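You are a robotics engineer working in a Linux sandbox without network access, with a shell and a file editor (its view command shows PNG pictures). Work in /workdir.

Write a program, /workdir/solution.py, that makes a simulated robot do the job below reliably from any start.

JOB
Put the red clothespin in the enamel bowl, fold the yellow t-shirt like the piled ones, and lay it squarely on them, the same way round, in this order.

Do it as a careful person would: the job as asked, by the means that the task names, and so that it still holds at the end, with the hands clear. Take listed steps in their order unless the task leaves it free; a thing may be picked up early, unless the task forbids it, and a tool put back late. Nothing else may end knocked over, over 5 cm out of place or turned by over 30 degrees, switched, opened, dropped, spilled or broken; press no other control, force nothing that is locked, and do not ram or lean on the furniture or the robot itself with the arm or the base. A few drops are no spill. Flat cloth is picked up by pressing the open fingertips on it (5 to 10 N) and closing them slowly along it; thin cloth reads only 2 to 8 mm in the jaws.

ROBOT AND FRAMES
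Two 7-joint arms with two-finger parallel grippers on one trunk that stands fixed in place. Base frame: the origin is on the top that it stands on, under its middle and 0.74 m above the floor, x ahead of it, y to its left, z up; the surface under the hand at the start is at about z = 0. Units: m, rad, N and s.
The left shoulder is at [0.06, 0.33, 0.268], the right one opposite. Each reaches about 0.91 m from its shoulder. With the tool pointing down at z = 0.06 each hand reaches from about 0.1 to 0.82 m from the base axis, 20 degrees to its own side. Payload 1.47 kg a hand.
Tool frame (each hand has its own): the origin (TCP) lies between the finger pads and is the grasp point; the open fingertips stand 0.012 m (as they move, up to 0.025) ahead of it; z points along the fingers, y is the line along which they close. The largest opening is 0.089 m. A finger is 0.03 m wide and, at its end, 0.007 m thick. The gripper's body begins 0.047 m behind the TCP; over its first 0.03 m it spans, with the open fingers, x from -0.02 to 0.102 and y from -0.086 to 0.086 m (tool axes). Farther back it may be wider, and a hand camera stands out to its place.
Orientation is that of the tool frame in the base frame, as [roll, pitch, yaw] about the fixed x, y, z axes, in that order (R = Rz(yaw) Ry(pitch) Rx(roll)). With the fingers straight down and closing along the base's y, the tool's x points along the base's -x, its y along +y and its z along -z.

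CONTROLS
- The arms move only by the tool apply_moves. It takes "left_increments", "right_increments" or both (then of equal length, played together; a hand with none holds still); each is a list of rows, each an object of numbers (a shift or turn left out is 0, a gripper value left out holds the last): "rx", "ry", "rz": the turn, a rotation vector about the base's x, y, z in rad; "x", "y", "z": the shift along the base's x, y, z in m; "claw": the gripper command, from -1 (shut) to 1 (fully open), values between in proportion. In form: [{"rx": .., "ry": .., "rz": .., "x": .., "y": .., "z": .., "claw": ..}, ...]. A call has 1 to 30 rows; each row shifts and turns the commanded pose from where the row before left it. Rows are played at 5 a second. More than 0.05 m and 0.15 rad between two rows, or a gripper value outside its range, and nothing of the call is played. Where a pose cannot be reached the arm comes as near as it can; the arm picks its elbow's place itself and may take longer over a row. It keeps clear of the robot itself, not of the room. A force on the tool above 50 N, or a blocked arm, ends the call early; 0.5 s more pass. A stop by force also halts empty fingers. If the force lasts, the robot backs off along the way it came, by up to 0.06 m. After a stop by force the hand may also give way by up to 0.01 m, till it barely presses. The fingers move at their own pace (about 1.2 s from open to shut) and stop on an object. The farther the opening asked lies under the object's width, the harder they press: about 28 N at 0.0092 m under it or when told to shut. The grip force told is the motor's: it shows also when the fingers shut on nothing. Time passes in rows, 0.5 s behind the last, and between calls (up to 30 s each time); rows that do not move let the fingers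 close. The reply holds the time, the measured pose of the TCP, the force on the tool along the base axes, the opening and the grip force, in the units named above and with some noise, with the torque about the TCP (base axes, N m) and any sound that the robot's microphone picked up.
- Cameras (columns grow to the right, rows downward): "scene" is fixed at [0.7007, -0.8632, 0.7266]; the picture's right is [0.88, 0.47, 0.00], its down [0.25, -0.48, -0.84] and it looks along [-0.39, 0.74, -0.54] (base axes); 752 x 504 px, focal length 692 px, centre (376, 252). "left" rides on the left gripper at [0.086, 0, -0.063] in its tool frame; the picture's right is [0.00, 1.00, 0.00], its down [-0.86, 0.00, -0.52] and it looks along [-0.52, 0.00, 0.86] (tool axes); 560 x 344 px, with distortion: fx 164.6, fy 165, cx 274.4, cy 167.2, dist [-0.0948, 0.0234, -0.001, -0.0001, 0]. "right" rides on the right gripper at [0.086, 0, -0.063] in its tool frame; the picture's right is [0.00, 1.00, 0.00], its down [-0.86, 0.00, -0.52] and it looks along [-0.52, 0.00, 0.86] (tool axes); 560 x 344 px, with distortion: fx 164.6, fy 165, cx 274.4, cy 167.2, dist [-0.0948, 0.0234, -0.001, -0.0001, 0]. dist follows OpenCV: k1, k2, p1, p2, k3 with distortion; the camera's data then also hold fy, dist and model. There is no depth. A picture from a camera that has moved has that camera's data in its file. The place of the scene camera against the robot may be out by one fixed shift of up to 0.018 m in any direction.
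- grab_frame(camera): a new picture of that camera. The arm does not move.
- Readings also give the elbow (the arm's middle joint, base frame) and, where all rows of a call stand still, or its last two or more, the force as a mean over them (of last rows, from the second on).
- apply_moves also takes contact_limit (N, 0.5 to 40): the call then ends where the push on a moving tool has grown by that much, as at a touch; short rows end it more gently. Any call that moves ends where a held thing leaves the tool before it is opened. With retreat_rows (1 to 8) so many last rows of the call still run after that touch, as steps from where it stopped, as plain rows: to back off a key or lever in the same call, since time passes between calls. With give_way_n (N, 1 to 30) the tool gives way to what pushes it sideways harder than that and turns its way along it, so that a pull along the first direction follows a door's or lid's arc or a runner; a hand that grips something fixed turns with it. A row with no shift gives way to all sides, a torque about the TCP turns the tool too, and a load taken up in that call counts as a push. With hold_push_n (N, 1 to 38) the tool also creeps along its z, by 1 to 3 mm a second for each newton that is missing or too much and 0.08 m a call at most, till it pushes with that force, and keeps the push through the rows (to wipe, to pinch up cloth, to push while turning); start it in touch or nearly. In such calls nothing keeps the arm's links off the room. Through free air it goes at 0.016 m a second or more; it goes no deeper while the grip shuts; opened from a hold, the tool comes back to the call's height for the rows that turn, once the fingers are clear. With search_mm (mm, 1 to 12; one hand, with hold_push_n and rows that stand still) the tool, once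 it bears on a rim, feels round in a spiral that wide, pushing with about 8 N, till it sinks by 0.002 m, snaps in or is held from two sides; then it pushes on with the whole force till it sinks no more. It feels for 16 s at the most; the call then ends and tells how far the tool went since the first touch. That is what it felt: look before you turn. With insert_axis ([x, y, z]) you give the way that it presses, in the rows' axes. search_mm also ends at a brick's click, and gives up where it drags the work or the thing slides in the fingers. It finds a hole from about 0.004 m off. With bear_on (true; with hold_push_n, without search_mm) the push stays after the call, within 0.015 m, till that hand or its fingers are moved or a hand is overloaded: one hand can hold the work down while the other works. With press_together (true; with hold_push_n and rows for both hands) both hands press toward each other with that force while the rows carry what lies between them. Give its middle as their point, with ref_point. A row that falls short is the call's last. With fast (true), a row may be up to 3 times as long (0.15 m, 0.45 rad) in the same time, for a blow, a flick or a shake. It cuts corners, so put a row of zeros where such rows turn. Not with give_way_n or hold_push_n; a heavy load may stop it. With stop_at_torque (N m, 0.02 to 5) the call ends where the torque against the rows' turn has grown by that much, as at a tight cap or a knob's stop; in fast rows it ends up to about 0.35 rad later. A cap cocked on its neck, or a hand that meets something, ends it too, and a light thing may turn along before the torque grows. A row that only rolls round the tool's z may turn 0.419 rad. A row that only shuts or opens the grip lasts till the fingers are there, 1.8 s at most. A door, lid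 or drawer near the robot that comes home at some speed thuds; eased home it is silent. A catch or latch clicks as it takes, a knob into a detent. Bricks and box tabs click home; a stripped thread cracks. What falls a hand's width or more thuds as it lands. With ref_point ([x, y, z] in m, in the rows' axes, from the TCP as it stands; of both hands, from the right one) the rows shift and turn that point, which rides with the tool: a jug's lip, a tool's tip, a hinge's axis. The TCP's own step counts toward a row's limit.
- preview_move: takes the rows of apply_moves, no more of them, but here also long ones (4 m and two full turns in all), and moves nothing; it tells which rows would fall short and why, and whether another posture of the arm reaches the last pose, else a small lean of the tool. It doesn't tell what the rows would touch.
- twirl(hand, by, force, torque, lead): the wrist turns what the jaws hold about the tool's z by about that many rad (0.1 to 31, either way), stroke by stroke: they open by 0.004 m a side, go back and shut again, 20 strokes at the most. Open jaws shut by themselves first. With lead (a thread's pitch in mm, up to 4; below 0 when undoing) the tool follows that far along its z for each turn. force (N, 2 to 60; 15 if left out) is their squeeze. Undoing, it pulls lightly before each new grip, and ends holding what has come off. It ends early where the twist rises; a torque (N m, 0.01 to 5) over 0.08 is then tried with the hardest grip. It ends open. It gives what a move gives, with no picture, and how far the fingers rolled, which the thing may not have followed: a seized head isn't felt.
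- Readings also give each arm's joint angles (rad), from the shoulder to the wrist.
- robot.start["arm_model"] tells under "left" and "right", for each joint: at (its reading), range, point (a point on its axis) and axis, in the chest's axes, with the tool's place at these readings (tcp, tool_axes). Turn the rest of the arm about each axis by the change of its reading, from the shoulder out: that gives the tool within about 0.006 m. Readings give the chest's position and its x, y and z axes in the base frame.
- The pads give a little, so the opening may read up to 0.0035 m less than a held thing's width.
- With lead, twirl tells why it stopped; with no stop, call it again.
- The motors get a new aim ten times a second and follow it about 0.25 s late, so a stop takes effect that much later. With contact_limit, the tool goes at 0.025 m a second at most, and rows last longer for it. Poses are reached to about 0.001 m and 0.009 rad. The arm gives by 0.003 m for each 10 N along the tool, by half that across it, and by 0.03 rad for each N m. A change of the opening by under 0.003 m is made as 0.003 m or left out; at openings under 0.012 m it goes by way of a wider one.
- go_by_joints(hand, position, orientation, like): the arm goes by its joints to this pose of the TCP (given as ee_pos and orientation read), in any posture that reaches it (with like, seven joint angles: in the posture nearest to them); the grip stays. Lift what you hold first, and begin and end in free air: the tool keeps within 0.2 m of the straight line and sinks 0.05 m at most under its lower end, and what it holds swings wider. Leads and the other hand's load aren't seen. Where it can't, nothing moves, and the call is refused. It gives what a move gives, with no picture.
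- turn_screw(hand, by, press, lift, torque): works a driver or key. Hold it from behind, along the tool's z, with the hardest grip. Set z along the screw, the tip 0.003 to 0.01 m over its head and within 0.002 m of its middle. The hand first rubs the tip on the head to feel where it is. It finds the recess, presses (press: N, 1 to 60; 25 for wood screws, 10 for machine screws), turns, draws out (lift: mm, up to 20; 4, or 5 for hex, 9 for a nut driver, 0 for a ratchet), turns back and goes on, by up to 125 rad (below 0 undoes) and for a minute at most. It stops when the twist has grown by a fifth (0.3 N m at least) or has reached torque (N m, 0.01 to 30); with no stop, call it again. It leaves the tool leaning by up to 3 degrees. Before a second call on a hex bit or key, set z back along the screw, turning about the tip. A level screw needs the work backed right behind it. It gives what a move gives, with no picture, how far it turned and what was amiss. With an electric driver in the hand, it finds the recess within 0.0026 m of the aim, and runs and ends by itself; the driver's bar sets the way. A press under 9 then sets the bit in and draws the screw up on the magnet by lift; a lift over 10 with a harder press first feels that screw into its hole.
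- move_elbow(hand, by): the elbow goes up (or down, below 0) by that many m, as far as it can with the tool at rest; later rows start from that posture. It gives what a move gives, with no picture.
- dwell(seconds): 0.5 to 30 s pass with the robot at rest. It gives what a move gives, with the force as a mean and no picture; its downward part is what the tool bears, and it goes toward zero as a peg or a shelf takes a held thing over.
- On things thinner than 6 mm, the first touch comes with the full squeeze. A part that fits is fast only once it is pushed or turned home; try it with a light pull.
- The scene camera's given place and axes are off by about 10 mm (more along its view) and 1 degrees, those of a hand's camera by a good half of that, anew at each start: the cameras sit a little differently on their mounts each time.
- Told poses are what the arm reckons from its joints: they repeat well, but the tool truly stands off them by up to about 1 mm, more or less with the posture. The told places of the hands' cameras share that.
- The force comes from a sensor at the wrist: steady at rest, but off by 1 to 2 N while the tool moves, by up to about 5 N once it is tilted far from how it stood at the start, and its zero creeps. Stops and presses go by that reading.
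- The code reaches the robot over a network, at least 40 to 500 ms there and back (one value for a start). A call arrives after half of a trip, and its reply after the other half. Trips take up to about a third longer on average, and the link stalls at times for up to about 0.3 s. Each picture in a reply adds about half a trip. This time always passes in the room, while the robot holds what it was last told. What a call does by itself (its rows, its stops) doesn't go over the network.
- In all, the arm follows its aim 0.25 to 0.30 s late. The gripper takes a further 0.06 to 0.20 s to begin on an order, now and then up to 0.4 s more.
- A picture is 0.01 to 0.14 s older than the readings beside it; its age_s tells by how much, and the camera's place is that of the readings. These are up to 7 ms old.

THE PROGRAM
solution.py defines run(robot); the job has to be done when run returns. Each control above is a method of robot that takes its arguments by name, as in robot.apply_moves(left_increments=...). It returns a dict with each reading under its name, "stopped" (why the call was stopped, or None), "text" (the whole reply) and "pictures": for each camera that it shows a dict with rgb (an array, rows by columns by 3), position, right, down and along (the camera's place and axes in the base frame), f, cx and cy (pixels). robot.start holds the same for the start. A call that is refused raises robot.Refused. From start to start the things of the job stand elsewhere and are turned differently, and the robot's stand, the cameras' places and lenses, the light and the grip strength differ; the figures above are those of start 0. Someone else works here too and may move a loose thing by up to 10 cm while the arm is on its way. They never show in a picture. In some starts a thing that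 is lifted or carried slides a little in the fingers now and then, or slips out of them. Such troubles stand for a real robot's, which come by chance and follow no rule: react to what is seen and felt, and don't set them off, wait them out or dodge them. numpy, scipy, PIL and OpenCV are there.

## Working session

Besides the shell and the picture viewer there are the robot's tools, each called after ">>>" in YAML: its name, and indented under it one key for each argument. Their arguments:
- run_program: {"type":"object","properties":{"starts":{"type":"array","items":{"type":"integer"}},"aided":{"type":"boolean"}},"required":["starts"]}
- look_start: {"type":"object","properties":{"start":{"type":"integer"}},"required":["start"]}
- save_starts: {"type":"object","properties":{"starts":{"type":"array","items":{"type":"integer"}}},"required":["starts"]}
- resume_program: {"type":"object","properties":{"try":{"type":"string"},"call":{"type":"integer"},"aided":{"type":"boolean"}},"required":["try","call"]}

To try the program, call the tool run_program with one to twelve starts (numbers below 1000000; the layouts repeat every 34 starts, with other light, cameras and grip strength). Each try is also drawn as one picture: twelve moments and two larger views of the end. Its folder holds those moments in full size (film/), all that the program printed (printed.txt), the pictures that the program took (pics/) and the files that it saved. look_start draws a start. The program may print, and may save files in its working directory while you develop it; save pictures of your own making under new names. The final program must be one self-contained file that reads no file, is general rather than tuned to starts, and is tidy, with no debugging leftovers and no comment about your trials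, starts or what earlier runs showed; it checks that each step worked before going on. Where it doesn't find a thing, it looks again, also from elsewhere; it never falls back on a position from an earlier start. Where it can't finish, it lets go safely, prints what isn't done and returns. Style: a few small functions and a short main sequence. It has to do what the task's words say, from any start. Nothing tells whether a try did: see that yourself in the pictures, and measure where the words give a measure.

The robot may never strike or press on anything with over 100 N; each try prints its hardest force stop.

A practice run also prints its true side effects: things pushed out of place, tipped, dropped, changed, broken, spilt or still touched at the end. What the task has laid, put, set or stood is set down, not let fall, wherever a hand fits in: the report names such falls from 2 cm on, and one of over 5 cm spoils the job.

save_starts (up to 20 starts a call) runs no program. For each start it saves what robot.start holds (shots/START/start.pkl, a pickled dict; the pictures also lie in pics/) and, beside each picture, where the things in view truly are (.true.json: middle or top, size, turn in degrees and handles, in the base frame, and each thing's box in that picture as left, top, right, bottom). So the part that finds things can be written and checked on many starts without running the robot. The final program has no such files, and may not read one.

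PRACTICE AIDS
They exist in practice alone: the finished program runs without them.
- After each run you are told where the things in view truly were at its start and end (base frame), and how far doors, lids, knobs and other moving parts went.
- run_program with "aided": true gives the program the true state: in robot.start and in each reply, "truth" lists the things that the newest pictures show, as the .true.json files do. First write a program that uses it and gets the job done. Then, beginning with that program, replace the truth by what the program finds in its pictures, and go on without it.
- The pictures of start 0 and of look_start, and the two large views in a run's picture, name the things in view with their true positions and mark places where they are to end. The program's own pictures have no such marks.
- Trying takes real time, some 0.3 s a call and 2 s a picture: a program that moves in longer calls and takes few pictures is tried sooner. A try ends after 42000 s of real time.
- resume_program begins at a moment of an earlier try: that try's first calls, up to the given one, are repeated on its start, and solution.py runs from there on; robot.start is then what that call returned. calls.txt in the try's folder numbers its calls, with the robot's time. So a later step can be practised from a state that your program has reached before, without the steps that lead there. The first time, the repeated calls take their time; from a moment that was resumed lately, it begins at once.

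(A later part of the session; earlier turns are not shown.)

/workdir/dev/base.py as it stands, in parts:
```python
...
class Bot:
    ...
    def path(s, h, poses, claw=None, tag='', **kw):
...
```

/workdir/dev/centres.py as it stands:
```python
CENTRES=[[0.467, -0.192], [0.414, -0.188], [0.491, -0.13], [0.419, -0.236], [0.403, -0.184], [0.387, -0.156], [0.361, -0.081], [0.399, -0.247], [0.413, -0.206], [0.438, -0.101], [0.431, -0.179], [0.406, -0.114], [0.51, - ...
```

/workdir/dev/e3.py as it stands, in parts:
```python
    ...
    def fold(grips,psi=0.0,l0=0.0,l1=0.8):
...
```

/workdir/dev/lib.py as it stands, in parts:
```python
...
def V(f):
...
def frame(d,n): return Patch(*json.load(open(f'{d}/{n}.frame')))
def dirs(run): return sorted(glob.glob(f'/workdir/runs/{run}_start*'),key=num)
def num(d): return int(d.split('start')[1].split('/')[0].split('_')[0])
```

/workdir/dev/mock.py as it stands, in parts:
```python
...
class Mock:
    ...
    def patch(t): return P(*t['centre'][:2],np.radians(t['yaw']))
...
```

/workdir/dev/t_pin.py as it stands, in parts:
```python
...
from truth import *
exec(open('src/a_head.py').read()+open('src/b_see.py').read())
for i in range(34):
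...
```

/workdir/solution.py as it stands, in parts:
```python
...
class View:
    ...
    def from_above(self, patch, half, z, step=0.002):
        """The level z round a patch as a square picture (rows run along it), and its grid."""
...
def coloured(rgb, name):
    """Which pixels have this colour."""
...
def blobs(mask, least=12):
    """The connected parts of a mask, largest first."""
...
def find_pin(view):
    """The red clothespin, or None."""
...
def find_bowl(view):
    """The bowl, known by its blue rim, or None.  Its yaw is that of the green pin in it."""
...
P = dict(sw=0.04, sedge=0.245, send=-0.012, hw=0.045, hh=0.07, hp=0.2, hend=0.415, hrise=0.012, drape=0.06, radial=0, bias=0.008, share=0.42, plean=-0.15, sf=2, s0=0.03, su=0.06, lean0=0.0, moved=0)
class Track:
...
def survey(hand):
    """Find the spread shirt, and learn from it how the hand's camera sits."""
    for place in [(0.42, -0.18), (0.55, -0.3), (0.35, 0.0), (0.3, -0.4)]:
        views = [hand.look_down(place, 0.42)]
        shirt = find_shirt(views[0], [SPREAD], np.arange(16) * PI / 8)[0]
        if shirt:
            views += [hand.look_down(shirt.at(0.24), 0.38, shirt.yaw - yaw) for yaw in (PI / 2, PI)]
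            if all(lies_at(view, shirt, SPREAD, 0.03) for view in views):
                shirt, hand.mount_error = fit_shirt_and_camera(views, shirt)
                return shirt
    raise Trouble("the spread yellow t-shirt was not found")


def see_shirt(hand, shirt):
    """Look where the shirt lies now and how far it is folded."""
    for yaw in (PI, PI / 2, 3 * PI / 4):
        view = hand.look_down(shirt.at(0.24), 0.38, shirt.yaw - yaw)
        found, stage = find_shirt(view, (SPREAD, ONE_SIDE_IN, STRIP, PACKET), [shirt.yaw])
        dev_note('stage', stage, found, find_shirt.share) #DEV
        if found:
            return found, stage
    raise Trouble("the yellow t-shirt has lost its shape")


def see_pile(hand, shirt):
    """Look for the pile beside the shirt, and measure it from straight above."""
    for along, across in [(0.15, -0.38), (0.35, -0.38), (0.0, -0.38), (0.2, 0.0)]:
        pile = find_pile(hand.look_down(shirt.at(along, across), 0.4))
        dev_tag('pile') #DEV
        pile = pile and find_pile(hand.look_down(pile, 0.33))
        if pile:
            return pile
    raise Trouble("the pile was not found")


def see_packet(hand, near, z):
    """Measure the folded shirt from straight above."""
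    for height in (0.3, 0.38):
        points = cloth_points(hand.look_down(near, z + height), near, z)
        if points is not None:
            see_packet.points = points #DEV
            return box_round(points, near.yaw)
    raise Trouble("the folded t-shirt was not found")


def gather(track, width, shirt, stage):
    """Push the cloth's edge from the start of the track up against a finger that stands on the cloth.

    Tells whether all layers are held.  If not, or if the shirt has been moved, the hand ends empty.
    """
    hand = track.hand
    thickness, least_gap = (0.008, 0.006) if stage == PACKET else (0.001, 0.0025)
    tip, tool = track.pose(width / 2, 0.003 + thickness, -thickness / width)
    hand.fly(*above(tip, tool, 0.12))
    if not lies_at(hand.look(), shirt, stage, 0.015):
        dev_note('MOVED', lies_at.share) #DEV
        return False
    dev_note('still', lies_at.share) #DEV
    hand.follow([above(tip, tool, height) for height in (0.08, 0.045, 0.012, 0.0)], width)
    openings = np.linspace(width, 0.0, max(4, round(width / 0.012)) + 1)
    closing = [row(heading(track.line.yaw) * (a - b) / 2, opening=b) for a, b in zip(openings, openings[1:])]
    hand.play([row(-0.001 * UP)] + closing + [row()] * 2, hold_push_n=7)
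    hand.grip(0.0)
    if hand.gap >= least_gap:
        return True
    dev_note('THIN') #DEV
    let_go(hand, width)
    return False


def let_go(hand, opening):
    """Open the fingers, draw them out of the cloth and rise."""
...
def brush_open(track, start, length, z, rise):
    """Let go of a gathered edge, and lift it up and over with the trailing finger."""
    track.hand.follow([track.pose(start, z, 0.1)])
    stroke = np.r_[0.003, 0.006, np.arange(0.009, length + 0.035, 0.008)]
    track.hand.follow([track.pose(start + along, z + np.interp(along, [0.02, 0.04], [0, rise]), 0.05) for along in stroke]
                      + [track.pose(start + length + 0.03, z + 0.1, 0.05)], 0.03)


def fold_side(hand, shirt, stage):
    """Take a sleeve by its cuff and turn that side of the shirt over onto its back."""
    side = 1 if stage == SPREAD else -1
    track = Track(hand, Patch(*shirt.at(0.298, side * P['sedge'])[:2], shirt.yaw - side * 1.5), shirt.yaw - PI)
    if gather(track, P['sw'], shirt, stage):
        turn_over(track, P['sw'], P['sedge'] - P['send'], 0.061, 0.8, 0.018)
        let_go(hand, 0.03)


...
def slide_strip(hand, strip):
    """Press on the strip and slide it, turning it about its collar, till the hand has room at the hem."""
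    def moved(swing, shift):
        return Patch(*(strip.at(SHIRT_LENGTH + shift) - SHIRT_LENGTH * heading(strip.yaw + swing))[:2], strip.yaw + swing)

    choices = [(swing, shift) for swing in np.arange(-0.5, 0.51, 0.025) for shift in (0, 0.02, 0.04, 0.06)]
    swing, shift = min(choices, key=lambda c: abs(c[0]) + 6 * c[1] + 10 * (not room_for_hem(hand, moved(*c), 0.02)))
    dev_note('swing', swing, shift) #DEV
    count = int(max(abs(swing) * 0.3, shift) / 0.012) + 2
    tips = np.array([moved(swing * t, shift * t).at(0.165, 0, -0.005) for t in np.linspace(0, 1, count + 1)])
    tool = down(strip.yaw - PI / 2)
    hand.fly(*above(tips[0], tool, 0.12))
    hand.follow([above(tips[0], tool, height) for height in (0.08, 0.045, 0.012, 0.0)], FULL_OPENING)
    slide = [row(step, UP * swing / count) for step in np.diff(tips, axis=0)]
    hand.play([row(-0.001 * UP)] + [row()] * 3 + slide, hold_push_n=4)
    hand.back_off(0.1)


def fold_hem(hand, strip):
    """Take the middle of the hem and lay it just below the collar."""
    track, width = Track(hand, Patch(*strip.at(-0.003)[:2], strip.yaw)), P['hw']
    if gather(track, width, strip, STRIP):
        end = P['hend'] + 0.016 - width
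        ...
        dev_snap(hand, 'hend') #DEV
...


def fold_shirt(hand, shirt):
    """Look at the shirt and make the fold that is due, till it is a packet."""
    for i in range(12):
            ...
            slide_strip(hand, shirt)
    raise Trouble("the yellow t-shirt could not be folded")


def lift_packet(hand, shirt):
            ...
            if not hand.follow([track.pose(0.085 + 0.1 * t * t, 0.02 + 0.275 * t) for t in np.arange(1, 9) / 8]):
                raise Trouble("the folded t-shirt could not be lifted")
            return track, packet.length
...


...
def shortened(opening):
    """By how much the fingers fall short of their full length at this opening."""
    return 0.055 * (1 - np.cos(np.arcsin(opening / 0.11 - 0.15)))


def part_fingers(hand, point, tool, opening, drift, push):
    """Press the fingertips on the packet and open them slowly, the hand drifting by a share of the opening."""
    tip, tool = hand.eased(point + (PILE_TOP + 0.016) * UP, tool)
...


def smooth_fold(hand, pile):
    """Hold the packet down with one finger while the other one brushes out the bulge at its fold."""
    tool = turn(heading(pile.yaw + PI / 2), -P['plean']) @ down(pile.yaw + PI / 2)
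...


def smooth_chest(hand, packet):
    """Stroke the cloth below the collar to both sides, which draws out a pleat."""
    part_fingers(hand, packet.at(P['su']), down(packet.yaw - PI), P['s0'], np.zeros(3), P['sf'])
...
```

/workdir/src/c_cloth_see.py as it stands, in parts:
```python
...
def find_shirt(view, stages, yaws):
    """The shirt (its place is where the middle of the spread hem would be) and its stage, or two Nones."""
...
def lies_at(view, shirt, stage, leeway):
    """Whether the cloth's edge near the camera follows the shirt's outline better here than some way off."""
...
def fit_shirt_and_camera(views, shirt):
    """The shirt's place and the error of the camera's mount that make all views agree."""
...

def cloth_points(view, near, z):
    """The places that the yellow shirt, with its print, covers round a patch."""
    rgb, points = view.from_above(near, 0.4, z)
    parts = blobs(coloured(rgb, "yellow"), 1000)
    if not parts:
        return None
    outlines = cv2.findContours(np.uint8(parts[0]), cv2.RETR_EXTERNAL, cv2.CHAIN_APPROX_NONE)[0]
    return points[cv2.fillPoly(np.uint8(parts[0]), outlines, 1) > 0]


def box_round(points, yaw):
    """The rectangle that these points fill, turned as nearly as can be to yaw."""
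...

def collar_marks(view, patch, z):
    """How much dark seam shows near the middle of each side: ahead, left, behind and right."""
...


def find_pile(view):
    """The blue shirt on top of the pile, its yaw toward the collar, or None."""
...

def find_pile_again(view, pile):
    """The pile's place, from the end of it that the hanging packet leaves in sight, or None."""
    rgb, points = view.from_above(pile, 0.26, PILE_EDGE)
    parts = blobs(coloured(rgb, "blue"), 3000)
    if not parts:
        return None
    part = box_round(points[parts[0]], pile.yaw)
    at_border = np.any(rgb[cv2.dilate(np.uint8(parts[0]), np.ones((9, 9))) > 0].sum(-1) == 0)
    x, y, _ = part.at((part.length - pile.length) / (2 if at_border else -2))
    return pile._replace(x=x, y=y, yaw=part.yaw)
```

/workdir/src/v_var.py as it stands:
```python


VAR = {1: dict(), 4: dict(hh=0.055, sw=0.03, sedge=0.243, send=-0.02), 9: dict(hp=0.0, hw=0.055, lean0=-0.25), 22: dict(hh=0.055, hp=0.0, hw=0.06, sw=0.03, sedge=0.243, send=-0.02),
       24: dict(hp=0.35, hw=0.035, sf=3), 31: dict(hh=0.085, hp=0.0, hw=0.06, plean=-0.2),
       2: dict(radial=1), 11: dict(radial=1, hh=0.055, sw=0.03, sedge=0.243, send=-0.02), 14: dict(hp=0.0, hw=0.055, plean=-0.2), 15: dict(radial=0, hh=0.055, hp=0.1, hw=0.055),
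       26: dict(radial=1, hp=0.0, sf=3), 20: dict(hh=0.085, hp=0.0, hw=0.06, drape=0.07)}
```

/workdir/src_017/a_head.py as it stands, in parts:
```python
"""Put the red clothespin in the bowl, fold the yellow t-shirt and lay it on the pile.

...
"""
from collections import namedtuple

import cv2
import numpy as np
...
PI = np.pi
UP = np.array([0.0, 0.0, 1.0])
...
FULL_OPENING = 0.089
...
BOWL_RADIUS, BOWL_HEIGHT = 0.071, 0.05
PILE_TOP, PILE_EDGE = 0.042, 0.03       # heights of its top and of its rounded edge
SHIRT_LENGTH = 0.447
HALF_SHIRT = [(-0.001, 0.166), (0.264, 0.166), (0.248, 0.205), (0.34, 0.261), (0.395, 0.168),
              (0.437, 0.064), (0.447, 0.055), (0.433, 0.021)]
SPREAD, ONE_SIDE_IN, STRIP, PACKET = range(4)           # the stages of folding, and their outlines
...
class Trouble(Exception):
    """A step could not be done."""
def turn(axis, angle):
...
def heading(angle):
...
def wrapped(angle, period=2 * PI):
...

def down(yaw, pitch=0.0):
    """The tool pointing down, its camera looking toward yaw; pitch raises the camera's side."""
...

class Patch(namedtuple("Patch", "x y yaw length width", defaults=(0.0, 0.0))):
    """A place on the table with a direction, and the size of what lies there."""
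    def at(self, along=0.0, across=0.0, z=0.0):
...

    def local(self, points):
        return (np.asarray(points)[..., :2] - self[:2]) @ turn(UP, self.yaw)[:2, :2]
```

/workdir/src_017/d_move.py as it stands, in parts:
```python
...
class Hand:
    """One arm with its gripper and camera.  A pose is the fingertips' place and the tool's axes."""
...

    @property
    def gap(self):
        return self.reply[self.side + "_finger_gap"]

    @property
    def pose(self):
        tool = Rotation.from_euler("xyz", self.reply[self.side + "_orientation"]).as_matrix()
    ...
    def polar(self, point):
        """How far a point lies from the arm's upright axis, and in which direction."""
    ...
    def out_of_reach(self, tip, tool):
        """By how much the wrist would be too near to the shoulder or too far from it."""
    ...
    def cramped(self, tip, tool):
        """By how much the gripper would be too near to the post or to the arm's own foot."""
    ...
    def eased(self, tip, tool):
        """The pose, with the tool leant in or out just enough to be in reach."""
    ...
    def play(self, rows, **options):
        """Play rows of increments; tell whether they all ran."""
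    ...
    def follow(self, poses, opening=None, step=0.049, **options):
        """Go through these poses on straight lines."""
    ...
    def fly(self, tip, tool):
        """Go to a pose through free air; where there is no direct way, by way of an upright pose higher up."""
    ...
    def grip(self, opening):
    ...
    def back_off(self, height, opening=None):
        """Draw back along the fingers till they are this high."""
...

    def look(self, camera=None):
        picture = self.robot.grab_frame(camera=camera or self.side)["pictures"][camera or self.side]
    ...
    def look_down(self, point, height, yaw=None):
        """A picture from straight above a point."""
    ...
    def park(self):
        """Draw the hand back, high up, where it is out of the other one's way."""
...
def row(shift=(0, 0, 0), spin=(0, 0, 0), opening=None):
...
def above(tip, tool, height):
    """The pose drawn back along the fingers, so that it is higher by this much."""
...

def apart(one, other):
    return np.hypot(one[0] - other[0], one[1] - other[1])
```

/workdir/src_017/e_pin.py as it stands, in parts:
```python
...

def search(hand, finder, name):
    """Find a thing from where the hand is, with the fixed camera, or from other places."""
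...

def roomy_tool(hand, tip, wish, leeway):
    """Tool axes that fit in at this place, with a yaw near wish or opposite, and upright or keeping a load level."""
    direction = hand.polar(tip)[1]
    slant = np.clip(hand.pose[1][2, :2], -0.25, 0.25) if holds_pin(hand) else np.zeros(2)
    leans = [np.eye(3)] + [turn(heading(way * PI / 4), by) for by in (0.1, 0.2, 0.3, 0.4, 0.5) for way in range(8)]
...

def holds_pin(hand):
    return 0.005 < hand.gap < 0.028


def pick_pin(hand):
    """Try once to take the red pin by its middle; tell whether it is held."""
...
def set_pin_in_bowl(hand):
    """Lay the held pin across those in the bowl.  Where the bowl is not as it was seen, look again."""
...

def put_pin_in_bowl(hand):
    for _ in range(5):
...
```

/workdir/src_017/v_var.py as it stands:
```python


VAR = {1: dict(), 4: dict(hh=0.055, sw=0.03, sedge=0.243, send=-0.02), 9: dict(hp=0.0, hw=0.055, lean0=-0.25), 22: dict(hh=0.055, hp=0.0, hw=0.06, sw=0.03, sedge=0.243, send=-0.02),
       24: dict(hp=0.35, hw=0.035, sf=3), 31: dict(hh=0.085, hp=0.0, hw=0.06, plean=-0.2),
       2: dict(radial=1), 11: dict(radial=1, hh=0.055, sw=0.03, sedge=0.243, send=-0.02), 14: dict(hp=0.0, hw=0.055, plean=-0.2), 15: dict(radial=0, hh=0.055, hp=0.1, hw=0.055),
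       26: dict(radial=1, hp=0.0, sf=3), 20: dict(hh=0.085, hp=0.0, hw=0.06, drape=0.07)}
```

```bash
cd /workdir && cat > /tmp/t.py <<'E'
exec(open('/workdir/dev/lib.py').read())
def box_round(points, yaw, mode=0):
    def box(angle):
        low, high = np.percentile(Patch(0, 0, angle).local(points), [0.5, 99.5], axis=0)
        return Patch(*Patch(0, 0, angle).at(*(low + high) / 2)[:2], angle, *(high - low) / 0.99)
    return min(map(box, yaw + np.radians(np.arange(-30, 30, 0.5))), key=lambda b: b.width)
for run in ['016','017']:
  for d in dirs(run):
    if not os.path.exists(d+'/hang.png'): continue
    v=V(d+'/hang.png'); p=frame(d,'pile'); out=[]
    for du,dv,da in [(0,0,0),(0.07,0.07,0.3)]:
        g=p._replace(x=p.at(du,dv)[0],y=p.at(du,dv)[1],yaw=p.yaw+da); q=find_pile_again(v,g)
        out.append('None' if q is None else '%4.0f %4.0f %5.1f'%(*1000*p.local(q[:2]),np.degrees(wrapped(q.yaw-p.yaw))))
    print(run,'%2d'%num(d),' | '.join(out),end='   ;  ')
E
python3 /tmp/t.py
```

```text
016  0   -1    1  -1.5 |   -0    1  -1.3   ;  016  3  -31  -17 -30.0 |   -5   -4  -4.8   ;  016  5   -0    1  -1.5 |   -0    1  -1.3   ;  016  6 None | None   ;  016  8   -2    2  -1.5 |   -1    2  -1.3   ;  016 10   -1    2  -1.0 |   -2    2  -2.3   ;  016 12   29   24 -30.0 |   11   16 -12.8   ;  016 15   -0    2   0.0 |   -0    2  -0.8   ;  016 17 None | None   ;  016 25   -2    1   0.0 |   -2    3  -2.3   ;  016 26  -14   33  -2.0 |  -14   33  -1.8   ;  016 32 None | None   ;  017  1   -1    1  -1.5 |   -1    1  -1.8   ;  017  2    0    1   0.0 |   -1    2  -1.3   ;  017  4    1    1  -1.5 |    1    0  -1.3   ;  017  9   -3   -0  -1.0 |   -3   -0  -2.3   ;  017 11    0    1  -1.0 |    1    1  -0.8   ;  017 14    3    4  -1.5 |    2    4  -1.3   ;  017 15    4    2   0.0 |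    4    3  -1.3   ;  017 20    3    2  -1.5 |    2    2  -0.8   ;  017 22    0    3  -1.5 |   -0    3  -1.8   ;  017 26   -1   15  -1.0 |   -1   14  -0.3   ;  017 31   -0    2  -1.5 |   -1    2  -2.3   ;  
```

```bash
cd /workdir && python3 - <<'E'
exec(open('/workdir/dev/lib.py').read()); exec(open('src/v_var.py').read())
import re
for d in dirs('017'):
    if not os.path.exists(d+'/pack.frame'): continue
    p=frame(d,'pack'); s=frame(d,'strip2'); pts=cloth_points(V(d+'/pack.png'),p,0.012); u,v=s.local(pts).T
    gaps=re.findall(r"play 1 \{\} .*gap=(\S+) g=(\S+)",open(d+'/log.txt').read())
    print('%2d fold at %.3f top %.3f len %.3f wid %.3f dyaw %4.1f | end len %.3f smooth %.3f'%(num(d),np.percentile(u[abs(v)<.05],.3),np.percentile(u,99.9),p.length,p.width,np.degrees(wrapped(p.yaw-s.yaw)),frame(d,'end').length,frame(d,'smooth').length),{k:v for k,v in VAR[num(d)].items() if k[0]=='h'},' '.join('%s/%s'%g for g in gaps if float(g[0])<.02)[-60:])
E
```

```text
 1 fold at 0.219 top 0.444 len 0.217 wid 0.185 dyaw -2.4 | end len 0.218 smooth 0.215 {} 9 0.0047/4.3 0.0039/27.5 0.0039/28.1 0.0099/27.4 0.0088/25.1
 2 fold at 0.220 top 0.439 len 0.212 wid 0.187 dyaw  0.5 | end len 0.200 smooth 0.213 {} 1 0.0041/4.3 0.0041/28.0 0.0041/28.2 0.0103/25.7 0.0101/23.4
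 4 fold at 0.220 top 0.440 len 0.213 wid 0.190 dyaw -2.3 | end len 0.180 smooth 0.210 {'hh': 0.055}  0.0029/12.4 0.0039/28.6 0.0039/27.9 0.0109/28.0 0.0099/27.2
 9 fold at 0.227 top 0.444 len 0.209 wid 0.186 dyaw  0.5 | end len 0.196 smooth 0.218 {'hp': 0.0, 'hw': 0.055}  0.0033/27.7 0.0044/27.9 0.0044/28.5 0.0092/27.9 0.0088/26.8
11 fold at 0.218 top 0.442 len 0.213 wid 0.186 dyaw -1.9 | end len 0.211 smooth 0.220 {'hh': 0.055} 9.5 0.0028/7.9 0.0044/7.4 0.0044/7.1 0.0096/27.7 0.0092/26.5
14 fold at 0.217 top 0.439 len 0.215 wid 0.188 dyaw -0.1 | end len 0.204 smooth 0.212 {'hp': 0.0, 'hw': 0.055} 6.2 0.0037/8.6 0.0053/6.1 0.0053/6.4 0.0099/25.2 0.0087/21.9
15 fold at 0.252 top 0.483 len 0.216 wid 0.188 dyaw  3.1 | end len 0.199 smooth 0.210 {'hh': 0.055, 'hp': 0.1, 'hw': 0.055} 5 0.0041/5.7 0.0043/27.8 0.0043/28.0 0.0116/25.1 0.0105/22.2
20 fold at 0.224 top 0.440 len 0.210 wid 0.188 dyaw -1.5 | end len 0.202 smooth 0.207 {'hh': 0.085, 'hp': 0.0, 'hw': 0.06} 4 0.0041/4.3 0.0043/27.5 0.0043/27.6 0.0116/26.5 0.0084/17.6
22 fold at 0.254 top 0.457 len 0.195 wid 0.193 dyaw -2.9 | end len 0.201 smooth 0.207 {'hh': 0.055, 'hp': 0.0, 'hw': 0.06} 3.9 0.0025/4.4 0.0065/8.1 0.004/21.3 0.0115/20.8 0.0107/19.8
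26 fold at 0.219 top 0.438 len 0.211 wid 0.191 dyaw -1.3 | end len 0.202 smooth 0.211 {'hp': 0.0} 3.3 0.0025/2.9 0.004/27.6 0.004/27.5 0.0115/26.8 0.0104/25.0
31 fold at 0.224 top 0.433 len 0.200 wid 0.188 dyaw -1.0 | end len 0.204 smooth 0.208 {'hh': 0.085, 'hp': 0.0, 'hw': 0.06} 4 0.0056/2.6 0.0044/21.9 0.0044/21.9 0.0116/21.7 0.0104/18.7
```

```bash
cd /workdir && python3 - <<'E'
import re
# ---- head
p='src/a_head.py'; s=open(p).read()
s=s.replace("from collections import namedtuple\n","from collections import namedtuple\nfrom contextlib import suppress\n")
s=s.replace("""PILE_TOP, PILE_EDGE = 0.042, 0.03       # heights of its top and of its rounded edge
""","""PILE_TOP, PILE_EDGE = 0.042, 0.03       # heights of its top and of its rounded edge
PACKET_EDGE = 0.012                     # height of the folded shirt's edge
""")
s=s.replace('''    def local(self, points):''','''    def moved(self, along=0.0, across=0.0, turned=0.0):
        x, y, _ = self.at(along, across)
        return self._replace(x=x, y=y, yaw=self.yaw + turned)

    def local(self, points):''')
s=s.replace('''def down(yaw, pitch=0.0):''','''def apart(one, other):
    return np.hypot(one[0] - other[0], one[1] - other[1])


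def shares(count):
    return np.arange(1, count + 1) / count


def down(yaw, pitch=0.0):''')
open(p,'w').write(s)
p='src/d_move.py'; s=open(p).read()
s=s[:s.index('def apart(')]
s=s.replace('''    @property
    def pose(self):''','''    @property
    def holding(self):
        return 0.0015 < self.gap < 0.028

    @property
    def pose(self):''')
s=s.replace('''    def look(self, camera=None):''','''    def let_go(self, opening=0.03):
        """Open the fingers, draw them out and rise."""
        tip, tool = self.pose
        out = tip - 0.04 * tool[:, 2]
        self.follow([(point, tool) for point in [*tip + np.outer(shares(3), 0.003 * UP), out, out + 0.08 * UP]], opening)

    def set_down(self):
        """Lower what the hand may hold till it rests, and get clear of it."""
        tip, tool = self.pose
        if self.holding:
            self.follow([(np.r_[tip[:2], 0.004], tool)], contact_limit=4)
        if self.pose[0][2] < 0.15:
            self.let_go(max(0.03, self.gap))

    def look(self, camera=None):''')
open(p,'w').write(s)
# ---- cloth_see
p='src/c_cloth_see.py'; s=open(p).read()
s=s[:s.index('def find_pile_again')]+'''def find_pile_again(view, pile):
    """The pile's place, as far as the end of it that the hanging packet leaves in sight tells it."""
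    rgb, points = view.from_above(pile, 0.26, PILE_EDGE)
    parts = blobs(coloured(rgb, "blue"), 2000)
    if not parts:
        return pile
    (back, right), (front, left) = np.percentile(pile.local(points[parts[0]]), [0.5, 99.5], axis=0)
    cut_off = np.any(rgb[cv2.dilate(np.uint8(parts[0]), np.ones((9, 9))) > 0].sum(-1) == 0)
    return pile.moved(front - pile.length / 2 if cut_off else back + pile.length / 2, (left + right) / 2)


'''
s=s.replace('''def cloth_points(view, near, z):
    """The places that the yellow shirt, with its print, covers round a patch."""
    rgb, points = view.from_above(near, 0.4, z)
    parts = blobs(coloured(rgb, "yellow"), 1000)
    if not parts:
        return None
    outlines = cv2.findContours(np.uint8(parts[0]), cv2.RETR_EXTERNAL, cv2.CHAIN_APPROX_NONE)[0]
    return points[cv2.fillPoly(np.uint8(parts[0]), outlines, 1) > 0]


''','')
s=s.replace('''def collar_marks(''','''def find_packet(view, near, z):
    """The folded shirt round a patch and its breadth at the shoulders, or None."""
    rgb, points = view.from_above(near, 0.4, z)
    parts = blobs(coloured(rgb, "yellow"), 3000)
    if not parts:
        return None
    outlines = cv2.findContours(np.uint8(parts[0]), cv2.RETR_EXTERNAL, cv2.CHAIN_APPROX_NONE)[0]
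    points = points[cv2.fillPoly(np.uint8(parts[0]), outlines, 1) > 0]
    packet = box_round(points, near.yaw)
    along, across = packet.local(points).T
    return packet, np.ptp(across[np.abs(along - packet.length / 2 + 0.03) < 0.003])


def collar_marks(''')
open(p,'w').write(s)
# ---- pin
p='src/e_pin.py'; s=open(p).read()
old=s[s.index('def search('):s.index('def roomy_tool')]
s=s.replace(old,'''def views_for_pin(hand):
    """Views from where the hand is, from the fixed camera, and then from other places."""
    yield hand.look()
    yield hand.look("scene")
    for place in [(0.3, 0.1, 0.3), (0.3, 0.26, 0.3)]:
        for yaw in (PI, PI / 2, -PI / 2):
            hand.fly(*hand.eased(np.array(place), down(hand.polar(place)[1] + yaw)))
            yield hand.look()


def search(hand, finder, name):
    for found in map(finder, views_for_pin(hand)):
        if found and hand.polar(found)[0] < 0.78:
            return found
    raise Trouble(f"the {name} was not found within reach")


''')
s=s.replace('''def holds_pin(hand):
    return 0.005 < hand.gap < 0.028


''','')
s=s.replace('holds_pin(hand)','hand.holding')
old=s[s.index('def put_pin_in_bowl'):]
s=s.replace(old,'''def pin_lies_in_bowl(hand):
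    for view in views_for_pin(hand):
        pin, bowl = find_pin(view), find_bowl(view)
        dev_note('check', pin, bowl) #DEV
        if pin and bowl:
            return apart(pin, bowl) < BOWL_RADIUS - 0.025
    return False


def put_pin_in_bowl(hand):
    for _ in range(6):
        if pick_pin(hand):
            set_pin_in_bowl(hand)
        hand.grip(FULL_OPENING)
        if pin_lies_in_bowl(hand):
            return
    raise Trouble("the red clothespin did not get into the bowl")


''')
open(p,'w').write(s)
E
cat > src/f_cloth.py <<'E'
# ---------------------------------------------------------------------------------- folding the shirt

LOOKOUTS = [(0.42, -0.18), (0.38, -0.05), (0.58, -0.2), (0.3, -0.55), (0.45, -0.45), (0.62, -0.5)]
CUFF = (0.298, 0.245)                   # along and across: just outside the middle of a cuff
HEM_GOAL = 0.424                        # along: where the hem is to lie
CUFF_BITE, HEM_BITE, PACKET_BITE = 0.04, 0.052, 0.085       # how much cloth is gathered into the jaws


class Track:
    """A line on the table that a hand works along, with its jaws closing along it."""

    def __init__(self, hand, line, tool_yaw=None):
        self.hand, self.line = hand, line
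        self.upright = down(line.yaw - PI / 2 if tool_yaw is None else tool_yaw)

    def pose(self, along, z, lean=0.0):
        """The wrist leads the fingertips by this lean; near the shoulder, by as much as there is room for."""
        tip, axis = self.line.at(along, 0, z), heading(self.line.yaw + PI / 2)
        for angle in np.linspace(lean, 0.0, 80):
            tool = turn(axis, angle) @ self.upright
            if self.hand.polar(tip)[0] > 0.4 or not self.hand.out_of_reach(tip, tool):
                break
        return self.hand.eased(tip, tool)


def views_for_cloth(hand, hint):
    """Views from one lookout after the other, those nearest to the hint first."""
    return (hand.look_down(place, 0.42) for place in sorted(LOOKOUTS, key=lambda place: apart(place, hint)))


def survey(hand):
    """Find the spread shirt, and learn from three views of it how the hand's camera sits."""
    for view in views_for_cloth(hand, LOOKOUTS[0]):
        shirt = find_shirt(view, [SPREAD], 2 * PI * shares(16))[0]
        if shirt:
            views = [view] + [hand.look_down(shirt.at(0.26, across), 0.38, shirt.yaw - yaw)
                              for across, yaw in [(0.07, PI / 2), (-0.05, PI)]]
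            if all(lies_at(view, shirt, SPREAD, 0.03) for view in views):
                shirt, hand.mount_error = fit_shirt_and_camera(views, shirt)
                dev_save('shirt', shirt); dev_layout(shirt) #DEV
                return shirt
    raise Trouble("the spread yellow t-shirt was not found")


def see_shirt(hand, shirt):
    """Look where the shirt lies now and how far it is folded."""
    for yaw in (PI, PI / 2, 3 * PI / 4):
        view = hand.look_down(shirt.at(0.24), 0.38, shirt.yaw - yaw)
        found, stage = find_shirt(view, (SPREAD, ONE_SIDE_IN, STRIP, PACKET), [shirt.yaw])
        dev_note('stage', stage, found, find_shirt.share) #DEV
        if found:
            return found, stage
    raise Trouble("the yellow t-shirt has lost its shape")


def gather(track, bite, shirt, stage):
    """Push the cloth's edge from the start of the track up against a finger that stands on the cloth.

    Tells whether all layers are held.  If not, or if the shirt has been moved, the hand ends empty.
    """
    hand = track.hand
    thickness, least_gap = (0.008, 0.006) if stage == PACKET else (0.001, 0.002)
    tip, tool = track.pose(bite / 2, 0.003 + thickness, -thickness / bite)
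    hand.fly(*above(tip, tool, 0.12))
    if not lies_at(hand.look(), shirt, stage, 0.015):
        dev_note('MOVED', lies_at.share) #DEV
        return False
    dev_note('still', lies_at.share) #DEV
    hand.follow([above(tip, tool, height) for height in (0.08, 0.045, 0.012, 0.0)], bite)
    count = max(4, round(bite / 0.012))
    closing = [row(heading(track.line.yaw) * bite / count / 2, opening=bite * (1 - t)) for t in shares(count)]
    hand.play([row(-0.001 * UP)] + closing + [row()] * 2, hold_push_n=7)
    hand.grip(0.0)
    if hand.gap >= least_gap:
        return True
    dev_note('THIN') #DEV
    hand.let_go(bite)
    return False


def turn_over(track, start, end, height, lean, last_z):
    """Carry the held edge over in an arch, as one turns a page; tell whether it got there."""
    arch = [track.pose(start + (end - start) * (1 - np.cos(PI * t)) / 2,
                       0.004 + (last_z - 0.004) * t + height * np.sin(PI * t), lean * t) for t in shares(10)]
    return track.hand.follow(arch)


def brush_open(track, start, length, z, rise):
    """Let go of a gathered edge, and lift it up and over with the trailing finger."""
    stroke = [track.pose(start + along, z + np.interp(along, [0.02, 0.04], [0, rise]), 0.05)
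              for along in np.r_[0.003, 0.006, np.arange(0.009, length + 0.035, 0.008)]]
    track.hand.follow([track.pose(start, z, 0.1)])
    track.hand.follow(stroke + [track.pose(start + length + 0.03, z + 0.1, 0.05)], 0.03)


def fold_side(hand, shirt, stage):
    """Take a sleeve by its cuff and turn that side of the shirt over onto its back."""
    side = 1 if stage == SPREAD else -1
    track = Track(hand, shirt.moved(CUFF[0], side * CUFF[1], -side * 1.5), shirt.yaw - PI)
    if gather(track, CUFF_BITE, shirt, stage):
        turn_over(track, CUFF_BITE, CUFF[1] + 0.012, height=0.061, lean=0.8, last_z=0.018)
        hand.let_go()


def room_for_hem(hand, strip, margin):
    tip, tool = strip.at(0.02), down(strip.yaw - PI / 2)
    return hand.polar(tip)[0] > 0.208 + margin and not hand.cramped(tip - margin * heading(strip.yaw), tool)


def slide_strip(hand, strip):
    """Press on the strip and slide it, turning it about its collar, till the hand has room at the hem."""
    def slid(swing, shift):
        return strip.moved(SHIRT_LENGTH + shift, turned=swing).moved(-SHIRT_LENGTH)

    choices = [(swing, shift) for swing in np.arange(-0.5, 0.51, 0.025) for shift in (0, 0.02, 0.04, 0.06)]
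    swing, shift = min(choices, key=lambda c: abs(c[0]) + 6 * c[1] + 10 * (not room_for_hem(hand, slid(*c), 0.02)))
    dev_note('swing', swing, shift) #DEV
    count = int(max(abs(swing) * 0.3, shift) / 0.012) + 2
    tips = np.array([slid(swing * t, shift * t).at(0.165, 0, -0.005) for t in np.linspace(0, 1, count + 1)])
    tool = down(strip.yaw - PI / 2)
    hand.fly(*above(tips[0], tool, 0.12))
    hand.follow([above(tips[0], tool, height) for height in (0.08, 0.045, 0.012, 0.0)], FULL_OPENING)
    slide = [row(step, UP * swing / count) for step in np.diff(tips, axis=0)]
    hand.play([row(-0.001 * UP)] + [row()] * 3 + slide, hold_push_n=4)
    hand.back_off(0.1)


def fold_hem(hand, strip):
    """Take the middle of the hem and lay it just below the collar."""
    track, end = Track(hand, strip.moved(-0.003)), HEM_GOAL - HEM_BITE
    if not gather(track, HEM_BITE, strip, STRIP):
        return
    if turn_over(track, HEM_BITE, end, height=0.078, lean=0.0, last_z=0.022):
        brush_open(track, end, HEM_BITE - 0.008, z=0.015, rise=0.012)
    else:
        hand.let_go()


def fold_shirt(hand, shirt):
    """Look at the shirt and make the fold that is due, till it is a packet."""
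    for _ in range(12):
        dev_tag('s%d' % _) #DEV
        shirt, stage = see_shirt(hand, shirt)
        dev_save('s%d' % _, shirt) #DEV
        if stage == STRIP: dev_save('strip2', shirt); dev_copy('s%d' % _, 'strip') #DEV
        if stage == PACKET:
            return shirt
        shirt = dev_fool('shirt%d' % stage, shirt) #DEV
        if stage < STRIP:
            fold_side(hand, shirt, stage)
        elif room_for_hem(hand, shirt, 0.0):
            fold_hem(hand, shirt)
        else:
            slide_strip(hand, shirt)
    raise Trouble("the yellow t-shirt could not be folded")


# ---------------------------------------------------------------------------------- piling it

DRAPE = 0.06                            # how far the packet is drawn on, once it lies on the pile


def see_pile(hand, shirt):
    """Look for the pile, first beside the shirt, and measure it from straight above."""
    for pile in map(find_pile, views_for_cloth(hand, shirt.at(0.2, -0.42))):
        dev_tag('pile') #DEV
        pile = pile and find_pile(hand.look_down(pile, 0.33))
        if pile:
            dev_save('pile', pile) #DEV
            return pile
    raise Trouble("the pile was not found")


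def see_packet(hand, near, z):
    """Measure the folded shirt and its shoulders from straight above."""
    for height in (0.3, 0.42):
        found = find_packet(hand.look_down(near, z + height), near, z)
        if found:
            dev_packet(near, z, *found) #DEV
            return found
    raise Trouble("the folded t-shirt was not found")


def lift_packet(hand, shirt):
    """Take the packet by its fold and lift it till it hangs.  Gives the track that it was lifted along."""
    for _ in range(4):
        packet = see_packet(hand, shirt.moved(0.335), PACKET_EDGE)[0]
        track = Track(hand, packet.moved(-packet.length / 2 - 0.008))
        rise = [track.pose(PACKET_BITE + 0.1 * t * t, 0.02 + 0.275 * t) for t in shares(8)]
        if gather(track, PACKET_BITE, shirt, PACKET) and hand.follow(rise) and hand.holding:
            return track
        hand.set_down()
        shirt = fold_shirt(hand, shirt)
    raise Trouble("the folded t-shirt could not be lifted")


def carry(hand, poses):
    if not (hand.follow(poses) and hand.holding):
        raise Trouble("the folded t-shirt slipped or was held up on its way")


def hang_beyond(hand, lift, pile):
    """Turn the hanging packet round and bring it beyond the pile's collar end.  Gives the pile as it lies then."""
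    spin = wrapped(pile.yaw - lift.line.yaw) - PI
    turns = [turn(UP, spin * t) @ lift.upright for t in shares(26)]
    for _ in range(4):
        here, there = hand.pose[0], pile.at(pile.length / 2 + 0.045, 0, PILE_TOP + lift.line.length - 0.015)
        carry(hand, [hand.eased(here + (there - here) * [t, t, t ** 4], tool)
                     for t, tool in zip(shares(len(turns)), turns)])
        dev_tag('hang') #DEV
        seen = find_pile_again(hand.look(), pile)
        dev_note('again', 1000 * pile.local(seen[:2])) #DEV
        if apart(seen, pile) < 0.025:
            return pile
        pile, turns = seen, turns[-1:] * 8
    raise Trouble("the pile does not stay in its place")


def drape_on(hand, length, pile):
    """Lay the hanging packet over on the pile with its collar beyond the end, and draw it on till it lies even."""
    track = Track(hand, pile.moved(turned=-PI))
    first, last = -pile.length / 2 - 0.045, length / 2 - PACKET_BITE + 0.006
    top, high, low = hand.pose[0][2], PILE_TOP + length - 0.093, PILE_TOP + 0.03
    sink = [track.pose(first, top + (high - top) * t) for t in shares(3)]
    bow = [track.pose(first + (last - DRAPE - first) * np.sin(PI / 2 * t), low + (high - low) * np.cos(PI / 2 * t),
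                      0.2 * t) for t in shares(12)]
    draw = [track.pose(last - DRAPE * (1 - t), low - 0.004, 0.2) for t in shares(7)]
    carry(hand, sink + bow + draw)
    dev_snap(hand, 'laid') #DEV
    brush_open(track, last, pile.length / 2 - last, z=PILE_TOP + 0.018, rise=0.02)


def shortened(opening):
    """By how much the fingers fall short of their full length at this opening."""
    return 0.055 * (1 - np.cos(np.arcsin(opening / 0.11 - 0.15)))


def part_fingers(hand, point, tool, opening, drift, push):
    """Press the fingertips on the packet and open them slowly, the hand drifting by a share of the opening."""
    tip, tool = hand.eased(point + (PILE_TOP + 0.016) * UP, tool)
    hand.fly(*hand.eased(tip + 0.08 * UP, tool))
    hand.follow([hand.eased(tip + height * UP, tool) for height in (0.05, 0.025, 0.01, 0.0)], opening)
    openings, way = np.arange(opening, FULL_OPENING + 0.001, 0.003), tool[:, 1] * (tool[:, 1] @ drift)
    parting = [row(way * (b - a) + tool[:, 2] * (shortened(b) - shortened(a)), opening=b)
               for a, b in zip(openings, openings[1:])]
    hand.play([row(-0.001 * UP)] + [row()] * 4 + parting + [row()], hold_push_n=push)
    hand.follow([hand.eased(hand.pose[0] + height * UP, tool) for height in (0.02, 0.08)])


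def smooth_fold(hand, pile):
    """Hold the packet down with one finger while the other one brushes out the bulge at its fold."""
    tool = turn(heading(pile.yaw + PI / 2), 0.15) @ down(pile.yaw + PI / 2)
    part_fingers(hand, pile.at(), tool, opening=0.017, drift=-0.42 * heading(pile.yaw), push=6)


def smooth_chest(hand, packet):
    """Stroke the cloth below the collar to both sides, which draws out a pleat."""
    part_fingers(hand, packet.at(0.06), down(packet.yaw - PI), opening=0.03, drift=np.zeros(3), push=2)


def smooth_out(hand, pile):
    """Smooth the laid packet till it is as long and as broad as the pile.  Gives it as it lies then."""
    dev_look(hand, pile) #DEV
    smooth_fold(hand, pile)
    packet, shoulders = see_packet(hand, pile, PILE_TOP + PACKET_EDGE)
    for excess in (0.008, -0.002, -0.006):
        if packet.length < pile.length - 0.012:
            smooth_fold(hand, pile)
        elif shoulders < pile.width + excess:
            smooth_chest(hand, packet._replace(yaw=pile.yaw))
        else:
            break
        packet, shoulders = see_packet(hand, pile, PILE_TOP + PACKET_EDGE)
    return packet


def misfit(packet, pile):
    """By how much the packet's size or any of its edges differs from the pile's."""
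    corners = np.array([packet.at(a * packet.length / 2, b * packet.width / 2) for a in (-1, 1) for b in (-1, 1)])
    size = np.array([pile.length, pile.width])
    return max(np.abs(np.abs(pile.local(corners)) - size / 2).max(), np.abs(size - packet[3:]).max())


def put_on_pile(hand, shirt):
    pile = see_pile(hand, shirt)
    pile = dev_fool('pile', pile) #DEV
    lift = lift_packet(hand, shirt)
    pile = hang_beyond(hand, lift, pile)
    drape_on(hand, lift.line.length, pile)
    off = misfit(smooth_out(hand, pile), pile)
    dev_low(hand, pile) #DEV
    if off > 0.025:
        raise Trouble(f"the t-shirt is {100 * off:.1f} cm off the pile's size or edges")
    print(f"The t-shirt lies within {100 * off:.1f} cm of the pile's size and edges.")


def run(robot):
    left, right = Hand(robot, "left"), Hand(robot, "right")
    to_do = ["put the red clothespin in the bowl", "fold the yellow t-shirt", "lay it squarely on the pile"]
    try:
        right.park()
        put_pin_in_bowl(left)
        to_do.pop(0)
        left.park()
        shirt = fold_shirt(right, survey(right))
        to_do.pop(0)
        put_on_pile(right, shirt)
    except (Trouble, robot.Refused) as trouble:
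        dev_trace() #DEV
        print(f"Not done: {'; '.join(to_do)} ({trouble}).")
    for hand in (left, right):
        with suppress(robot.Refused):
            hand.set_down()
            hand.park()
E
cat > src/y_dev.py <<'E'


import json, time, traceback, shutil
DEV = dict(log=open('log.txt', 'w'), t0=time.time(), n=0, tag=None, last=None, fool={}, k=0)
def dev_note(*a):
    print(*[('P(%s)' % ' '.join('%.3f' % x for x in v)) if isinstance(v, Patch) else (np.round(v, 3) if isinstance(v, (np.ndarray, float, tuple)) else v) for v in a], file=DEV['log'], flush=True)
def dev_log(h, what):
    l, s = h.reply, h.side
    dev_note(f"[{l['clock']:.1f} {time.time()-DEV['t0']:.0f}] {s[0].upper()} {what} tip={np.round(h.pose[0],3)} z={np.round(h.pose[1][:,2],2)} f={l[s+'_ft_force']} gap={h.gap} g={l[s+'_grasp_force']} q={np.round(l[s+'_joint angles'],1)}", 'STOP:' + str(l['stopped'])[:120] if l['stopped'] else '')
def dev_pic(h, cam, c):
    tag = DEV['last'] = DEV['tag'] or 'p%02d' % DEV['n']; DEV['n'] += 1; DEV['tag'] = None
    cv2.imwrite(f'{tag}.png', c['rgb'][:, :, ::-1]); d = {k: (v.tolist() if hasattr(v, 'tolist') else v) for k, v in c.items() if k != 'rgb'}
    d['fix'] = (h.mount_error if cam == h.side else np.zeros(6)).tolist(); json.dump(d, open(f'{tag}.json', 'w')); dev_note('pic', tag, cam)
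def dev_copy(a, b):
    for e in ('.png', '.json'): shutil.copy(DEV['last'] + e, b + e)
def dev_tag(t): DEV['tag'] = t
def dev_snap(h, tag, cam=None): dev_tag(tag); h.look(cam)
def dev_save(name, p): json.dump([float(x) for x in p], open(name + '.frame', 'w')); dev_note(name, p)
def dev_trace(): dev_note(traceback.format_exc())
def dev_layout(shirt):
    k = int(np.argmin(np.linalg.norm(np.array(CENTRES) - shirt.at(0.231)[:2], axis=1)))
    v = dict(VAR.get(k, {})); DEV['fool'] = dict(v.pop('fool', {})); globals().update(v); dev_note('layout', k, VAR.get(k))
def dev_fool(name, p):
    if name in DEV['fool']: dev_note('FOOL', name); return p.moved(*DEV['fool'].pop(name))
    return p
def dev_packet(near, z, p, sh):
    tag = 'pack' if z < 0.03 else 'e%d' % DEV['k']; dev_copy(0, tag); dev_save(tag, p)
    if z > 0.03:
        DEV['k'] += 1; dev_copy(0, 'final')
        print(tag, *np.round(1000 * np.r_[near.local(p[:2]), p.length, p.width, sh]).astype(int), round(np.degrees(wrapped(p.yaw - near.yaw))), end=' | ')
def dev_look(h, pile): see_packet(h, pile, 0.054)
def dev_low(right, pile):
    radius, az = right.polar(pile)
    yaw = az - np.interp(radius, [0.3, 0.5], [PI / 2, 0.6 * PI])
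    right.fly(*right.eased(pile.at(z=0.15) - 0.1 * heading(yaw), down(yaw, -0.1))); dev_snap(right, 'low')
E
cat > src/v_var.py <<'E'
VAR = {}
E
cat > dev/mk.sh <<'E'
cd /workdir; cat src/{a_head,b_see,c_cloth_see,d_move,e_pin,f_cloth,y_dev,v_var}.py dev/centres.py > solution.py
E
cat > dev/final.sh <<'E'
cd /workdir; cat src/{a_head,b_see,c_cloth_see,d_move,e_pin,f_cloth}.py | grep -v '#DEV' > solution.py
E
cat > dev/mock_cloth.py <<'E'
st.update(stage=0,S=S)
def _wrap(name,after):
    f=ns[name]
    def g(*a): r=f(*a); after(*a); return r
    ns[name]=g
def _adv(*a): st['stage']+=1
def _slid(hand,strip):
    for sw in sorted(np.arange(-0.5,0.51,0.025),key=abs):
        for sh in (0,0.02,0.04,0.06):
            c=P(*(strip.at(0.447+sh)-0.447*ns['heading'](strip.yaw+sw))[:2],strip.yaw+sw)
            if ns['room_for_hem'](hand,c,0.02): st['S']=c; return
_wrap('fold_side',_adv); _wrap('fold_hem',_adv); _wrap('slide_strip',_slid)
def _fs(v,*a): return st['S'],st['stage']
def _la(*a): return True
_fs.share=_la.share=1.0
ns.update(find_packet=lambda v,near,z:(near._replace(length=0.214,width=0.186),0.18),find_shirt=_fs,lies_at=_la,find_pile_again=lambda v,p:pile)
E
bash dev/mk.sh; python3 -m pyflakes solution.py 2>&1 | head; awk 'length>120' solution.py | grep -v -E 'dev_|DEV|CENTRES|json|^    (print|k =|v =|cv2|d\[|tag|right\.)' ; (python3 dev/mock.py $(seq 0 16) > /tmp/m1.txt 2>&1 & python3 dev/mock.py $(seq 17 33) > /tmp/m2.txt 2>&1; wait); cat /tmp/m1.txt /tmp/m2.txt | grep -v '^e0' | tr '\n' ' ' | cut -c1-5000
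```

```text
python3.13: No module named pyflakes
        self.follow([(point, tool) for point in [*tip + np.outer(shares(3), 0.003 * UP), out, out + 0.08 * UP]], opening)
        print(tag, *np.round(1000 * np.r_[near.local(p[:2]), p.length, p.width, sh]).astype(int), round(np.degrees(wrapped(p.yaw - near.yaw))), end=' | ')
start 0   clock 170 start 1   clock 181 start 2   clock 171 start 3   clock 182 start 4   clock 181 start 5   clock 170 start 6   clock 170 start 7   clock 182 start 8   clock 182 start 9   clock 172 start 10   clock 173 start 11   clock 181 start 12   clock 170 start 13   clock 170 start 14   IK row ['set_down', 'let_go', 'follow', 'play'] right [ 0.76 -0.38  0.25] 0.011 [-0.   0.9 -0.   0.6 -0.1  1.5 -1.1]   IK row ['set_down', 'let_go', 'follow', 'play'] right [ 0.76 -0.38  0.29] 0.024 [-0.   0.9 -0.   0.6 -0.1  1.6 -1.1]   clock 172 start 15   clock 170 start 16   clock 171 start 17   clock 181 start 18   clock 170 start 19   clock 182 start 20   clock 170 start 21   clock 182 start 22   clock 183 start 23   IK row ['set_down', 'let_go', 'follow', 'play'] right [ 0.74 -0.38  0.25] 0.012 [-0.   1.  -0.   0.5 -0.1  1.7 -1.1]   IK row ['set_down', 'let_go', 'follow', 'play'] right [ 0.74 -0.38  0.29] 0.025 [-0.   0.9 -0.   0.5 -0.1  1.8 -1.1]   clock 172 start 24   clock 184 start 25   clock 182 start 26   clock 176 start 27   clock 181 start 28   clock 182 start 29   IK row ['put_on_pile', 'smooth_out', 'smooth_fold', 'part_fingers', 'play'] right [ 0.11 -0.48  0.08] 0.005 [-1.1 -0.9 -0.   3.2 -0.1  1.   0.7]   IK row ['put_on_pile', 'smooth_out', 'smooth_fold', 'part_fingers', 'play'] right [ 0.11 -0.48  0.08] 0.007 [-1.1 -0.9 -0.   3.2 -0.1  1.   0.7]   IK row ['put_on_pile', 'smooth_out', 'smooth_fold', 'part_fingers', 'play'] right [ 0.11 -0.48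  0.08] 0.01 [-1.1 -0.9 -0.   3.2 -0.1  1.   0.7]   IK row ['put_on_pile', 'smooth_out', 'smooth_fold', 'part_fingers', 'play'] right [ 0.1  -0.48  0.08] 0.012 [-1.1 -0.9 -0.   3.2 -0.1  1.   0.7]   IK row ['put_on_pile', 'smooth_out', 'smooth_fold', 'part_fingers', 'play'] right [ 0.1  -0.48  0.08] 0.014 [-1.1 -0.9 -0.   3.2 -0.1  1.   0.7]   IK row ['put_on_pile', 'smooth_out', 'smooth_fold', 'part_fingers', 'play'] right [ 0.1  -0.48  0.08] 0.017 [-1.1 -0.9 -0.   3.2 -0.1  1.   0.6]   IK row ['put_on_pile', 'smooth_out', 'smooth_fold', 'part_fingers', 'play'] right [ 0.1  -0.48  0.08] 0.019 [-1.1 -0.9 -0.   3.2 -0.1  1.   0.6]   IK row ['put_on_pile', 'smooth_out', 'smooth_fold', 'part_fingers', 'play'] right [ 0.1  -0.48  0.07] 0.022 [-1.1 -0.9 -0.   3.2 -0.2  1.   0.6]   IK row ['put_on_pile', 'smooth_out', 'smooth_fold', 'part_fingers', 'play'] right [ 0.1  -0.48  0.07] 0.025 [-1.2 -1.  -0.   3.2 -0.2  1.   0.6]   IK row ['put_on_pile', 'smooth_out', 'smooth_fold', 'part_fingers', 'play'] right [ 0.1  -0.48  0.07] 0.025 [-1.2 -1.  -0.   3.2 -0.2  1.   0.6] e1 0 0 214 186 180 0 | e2 0 0 214 186 180 0 | The t-shirt lies within 0.6 cm of the pile's size and edges.   clock 182 start 30   clock 182 start 31   clock 181 start 32   clock 170 start 33   clock 183 
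```

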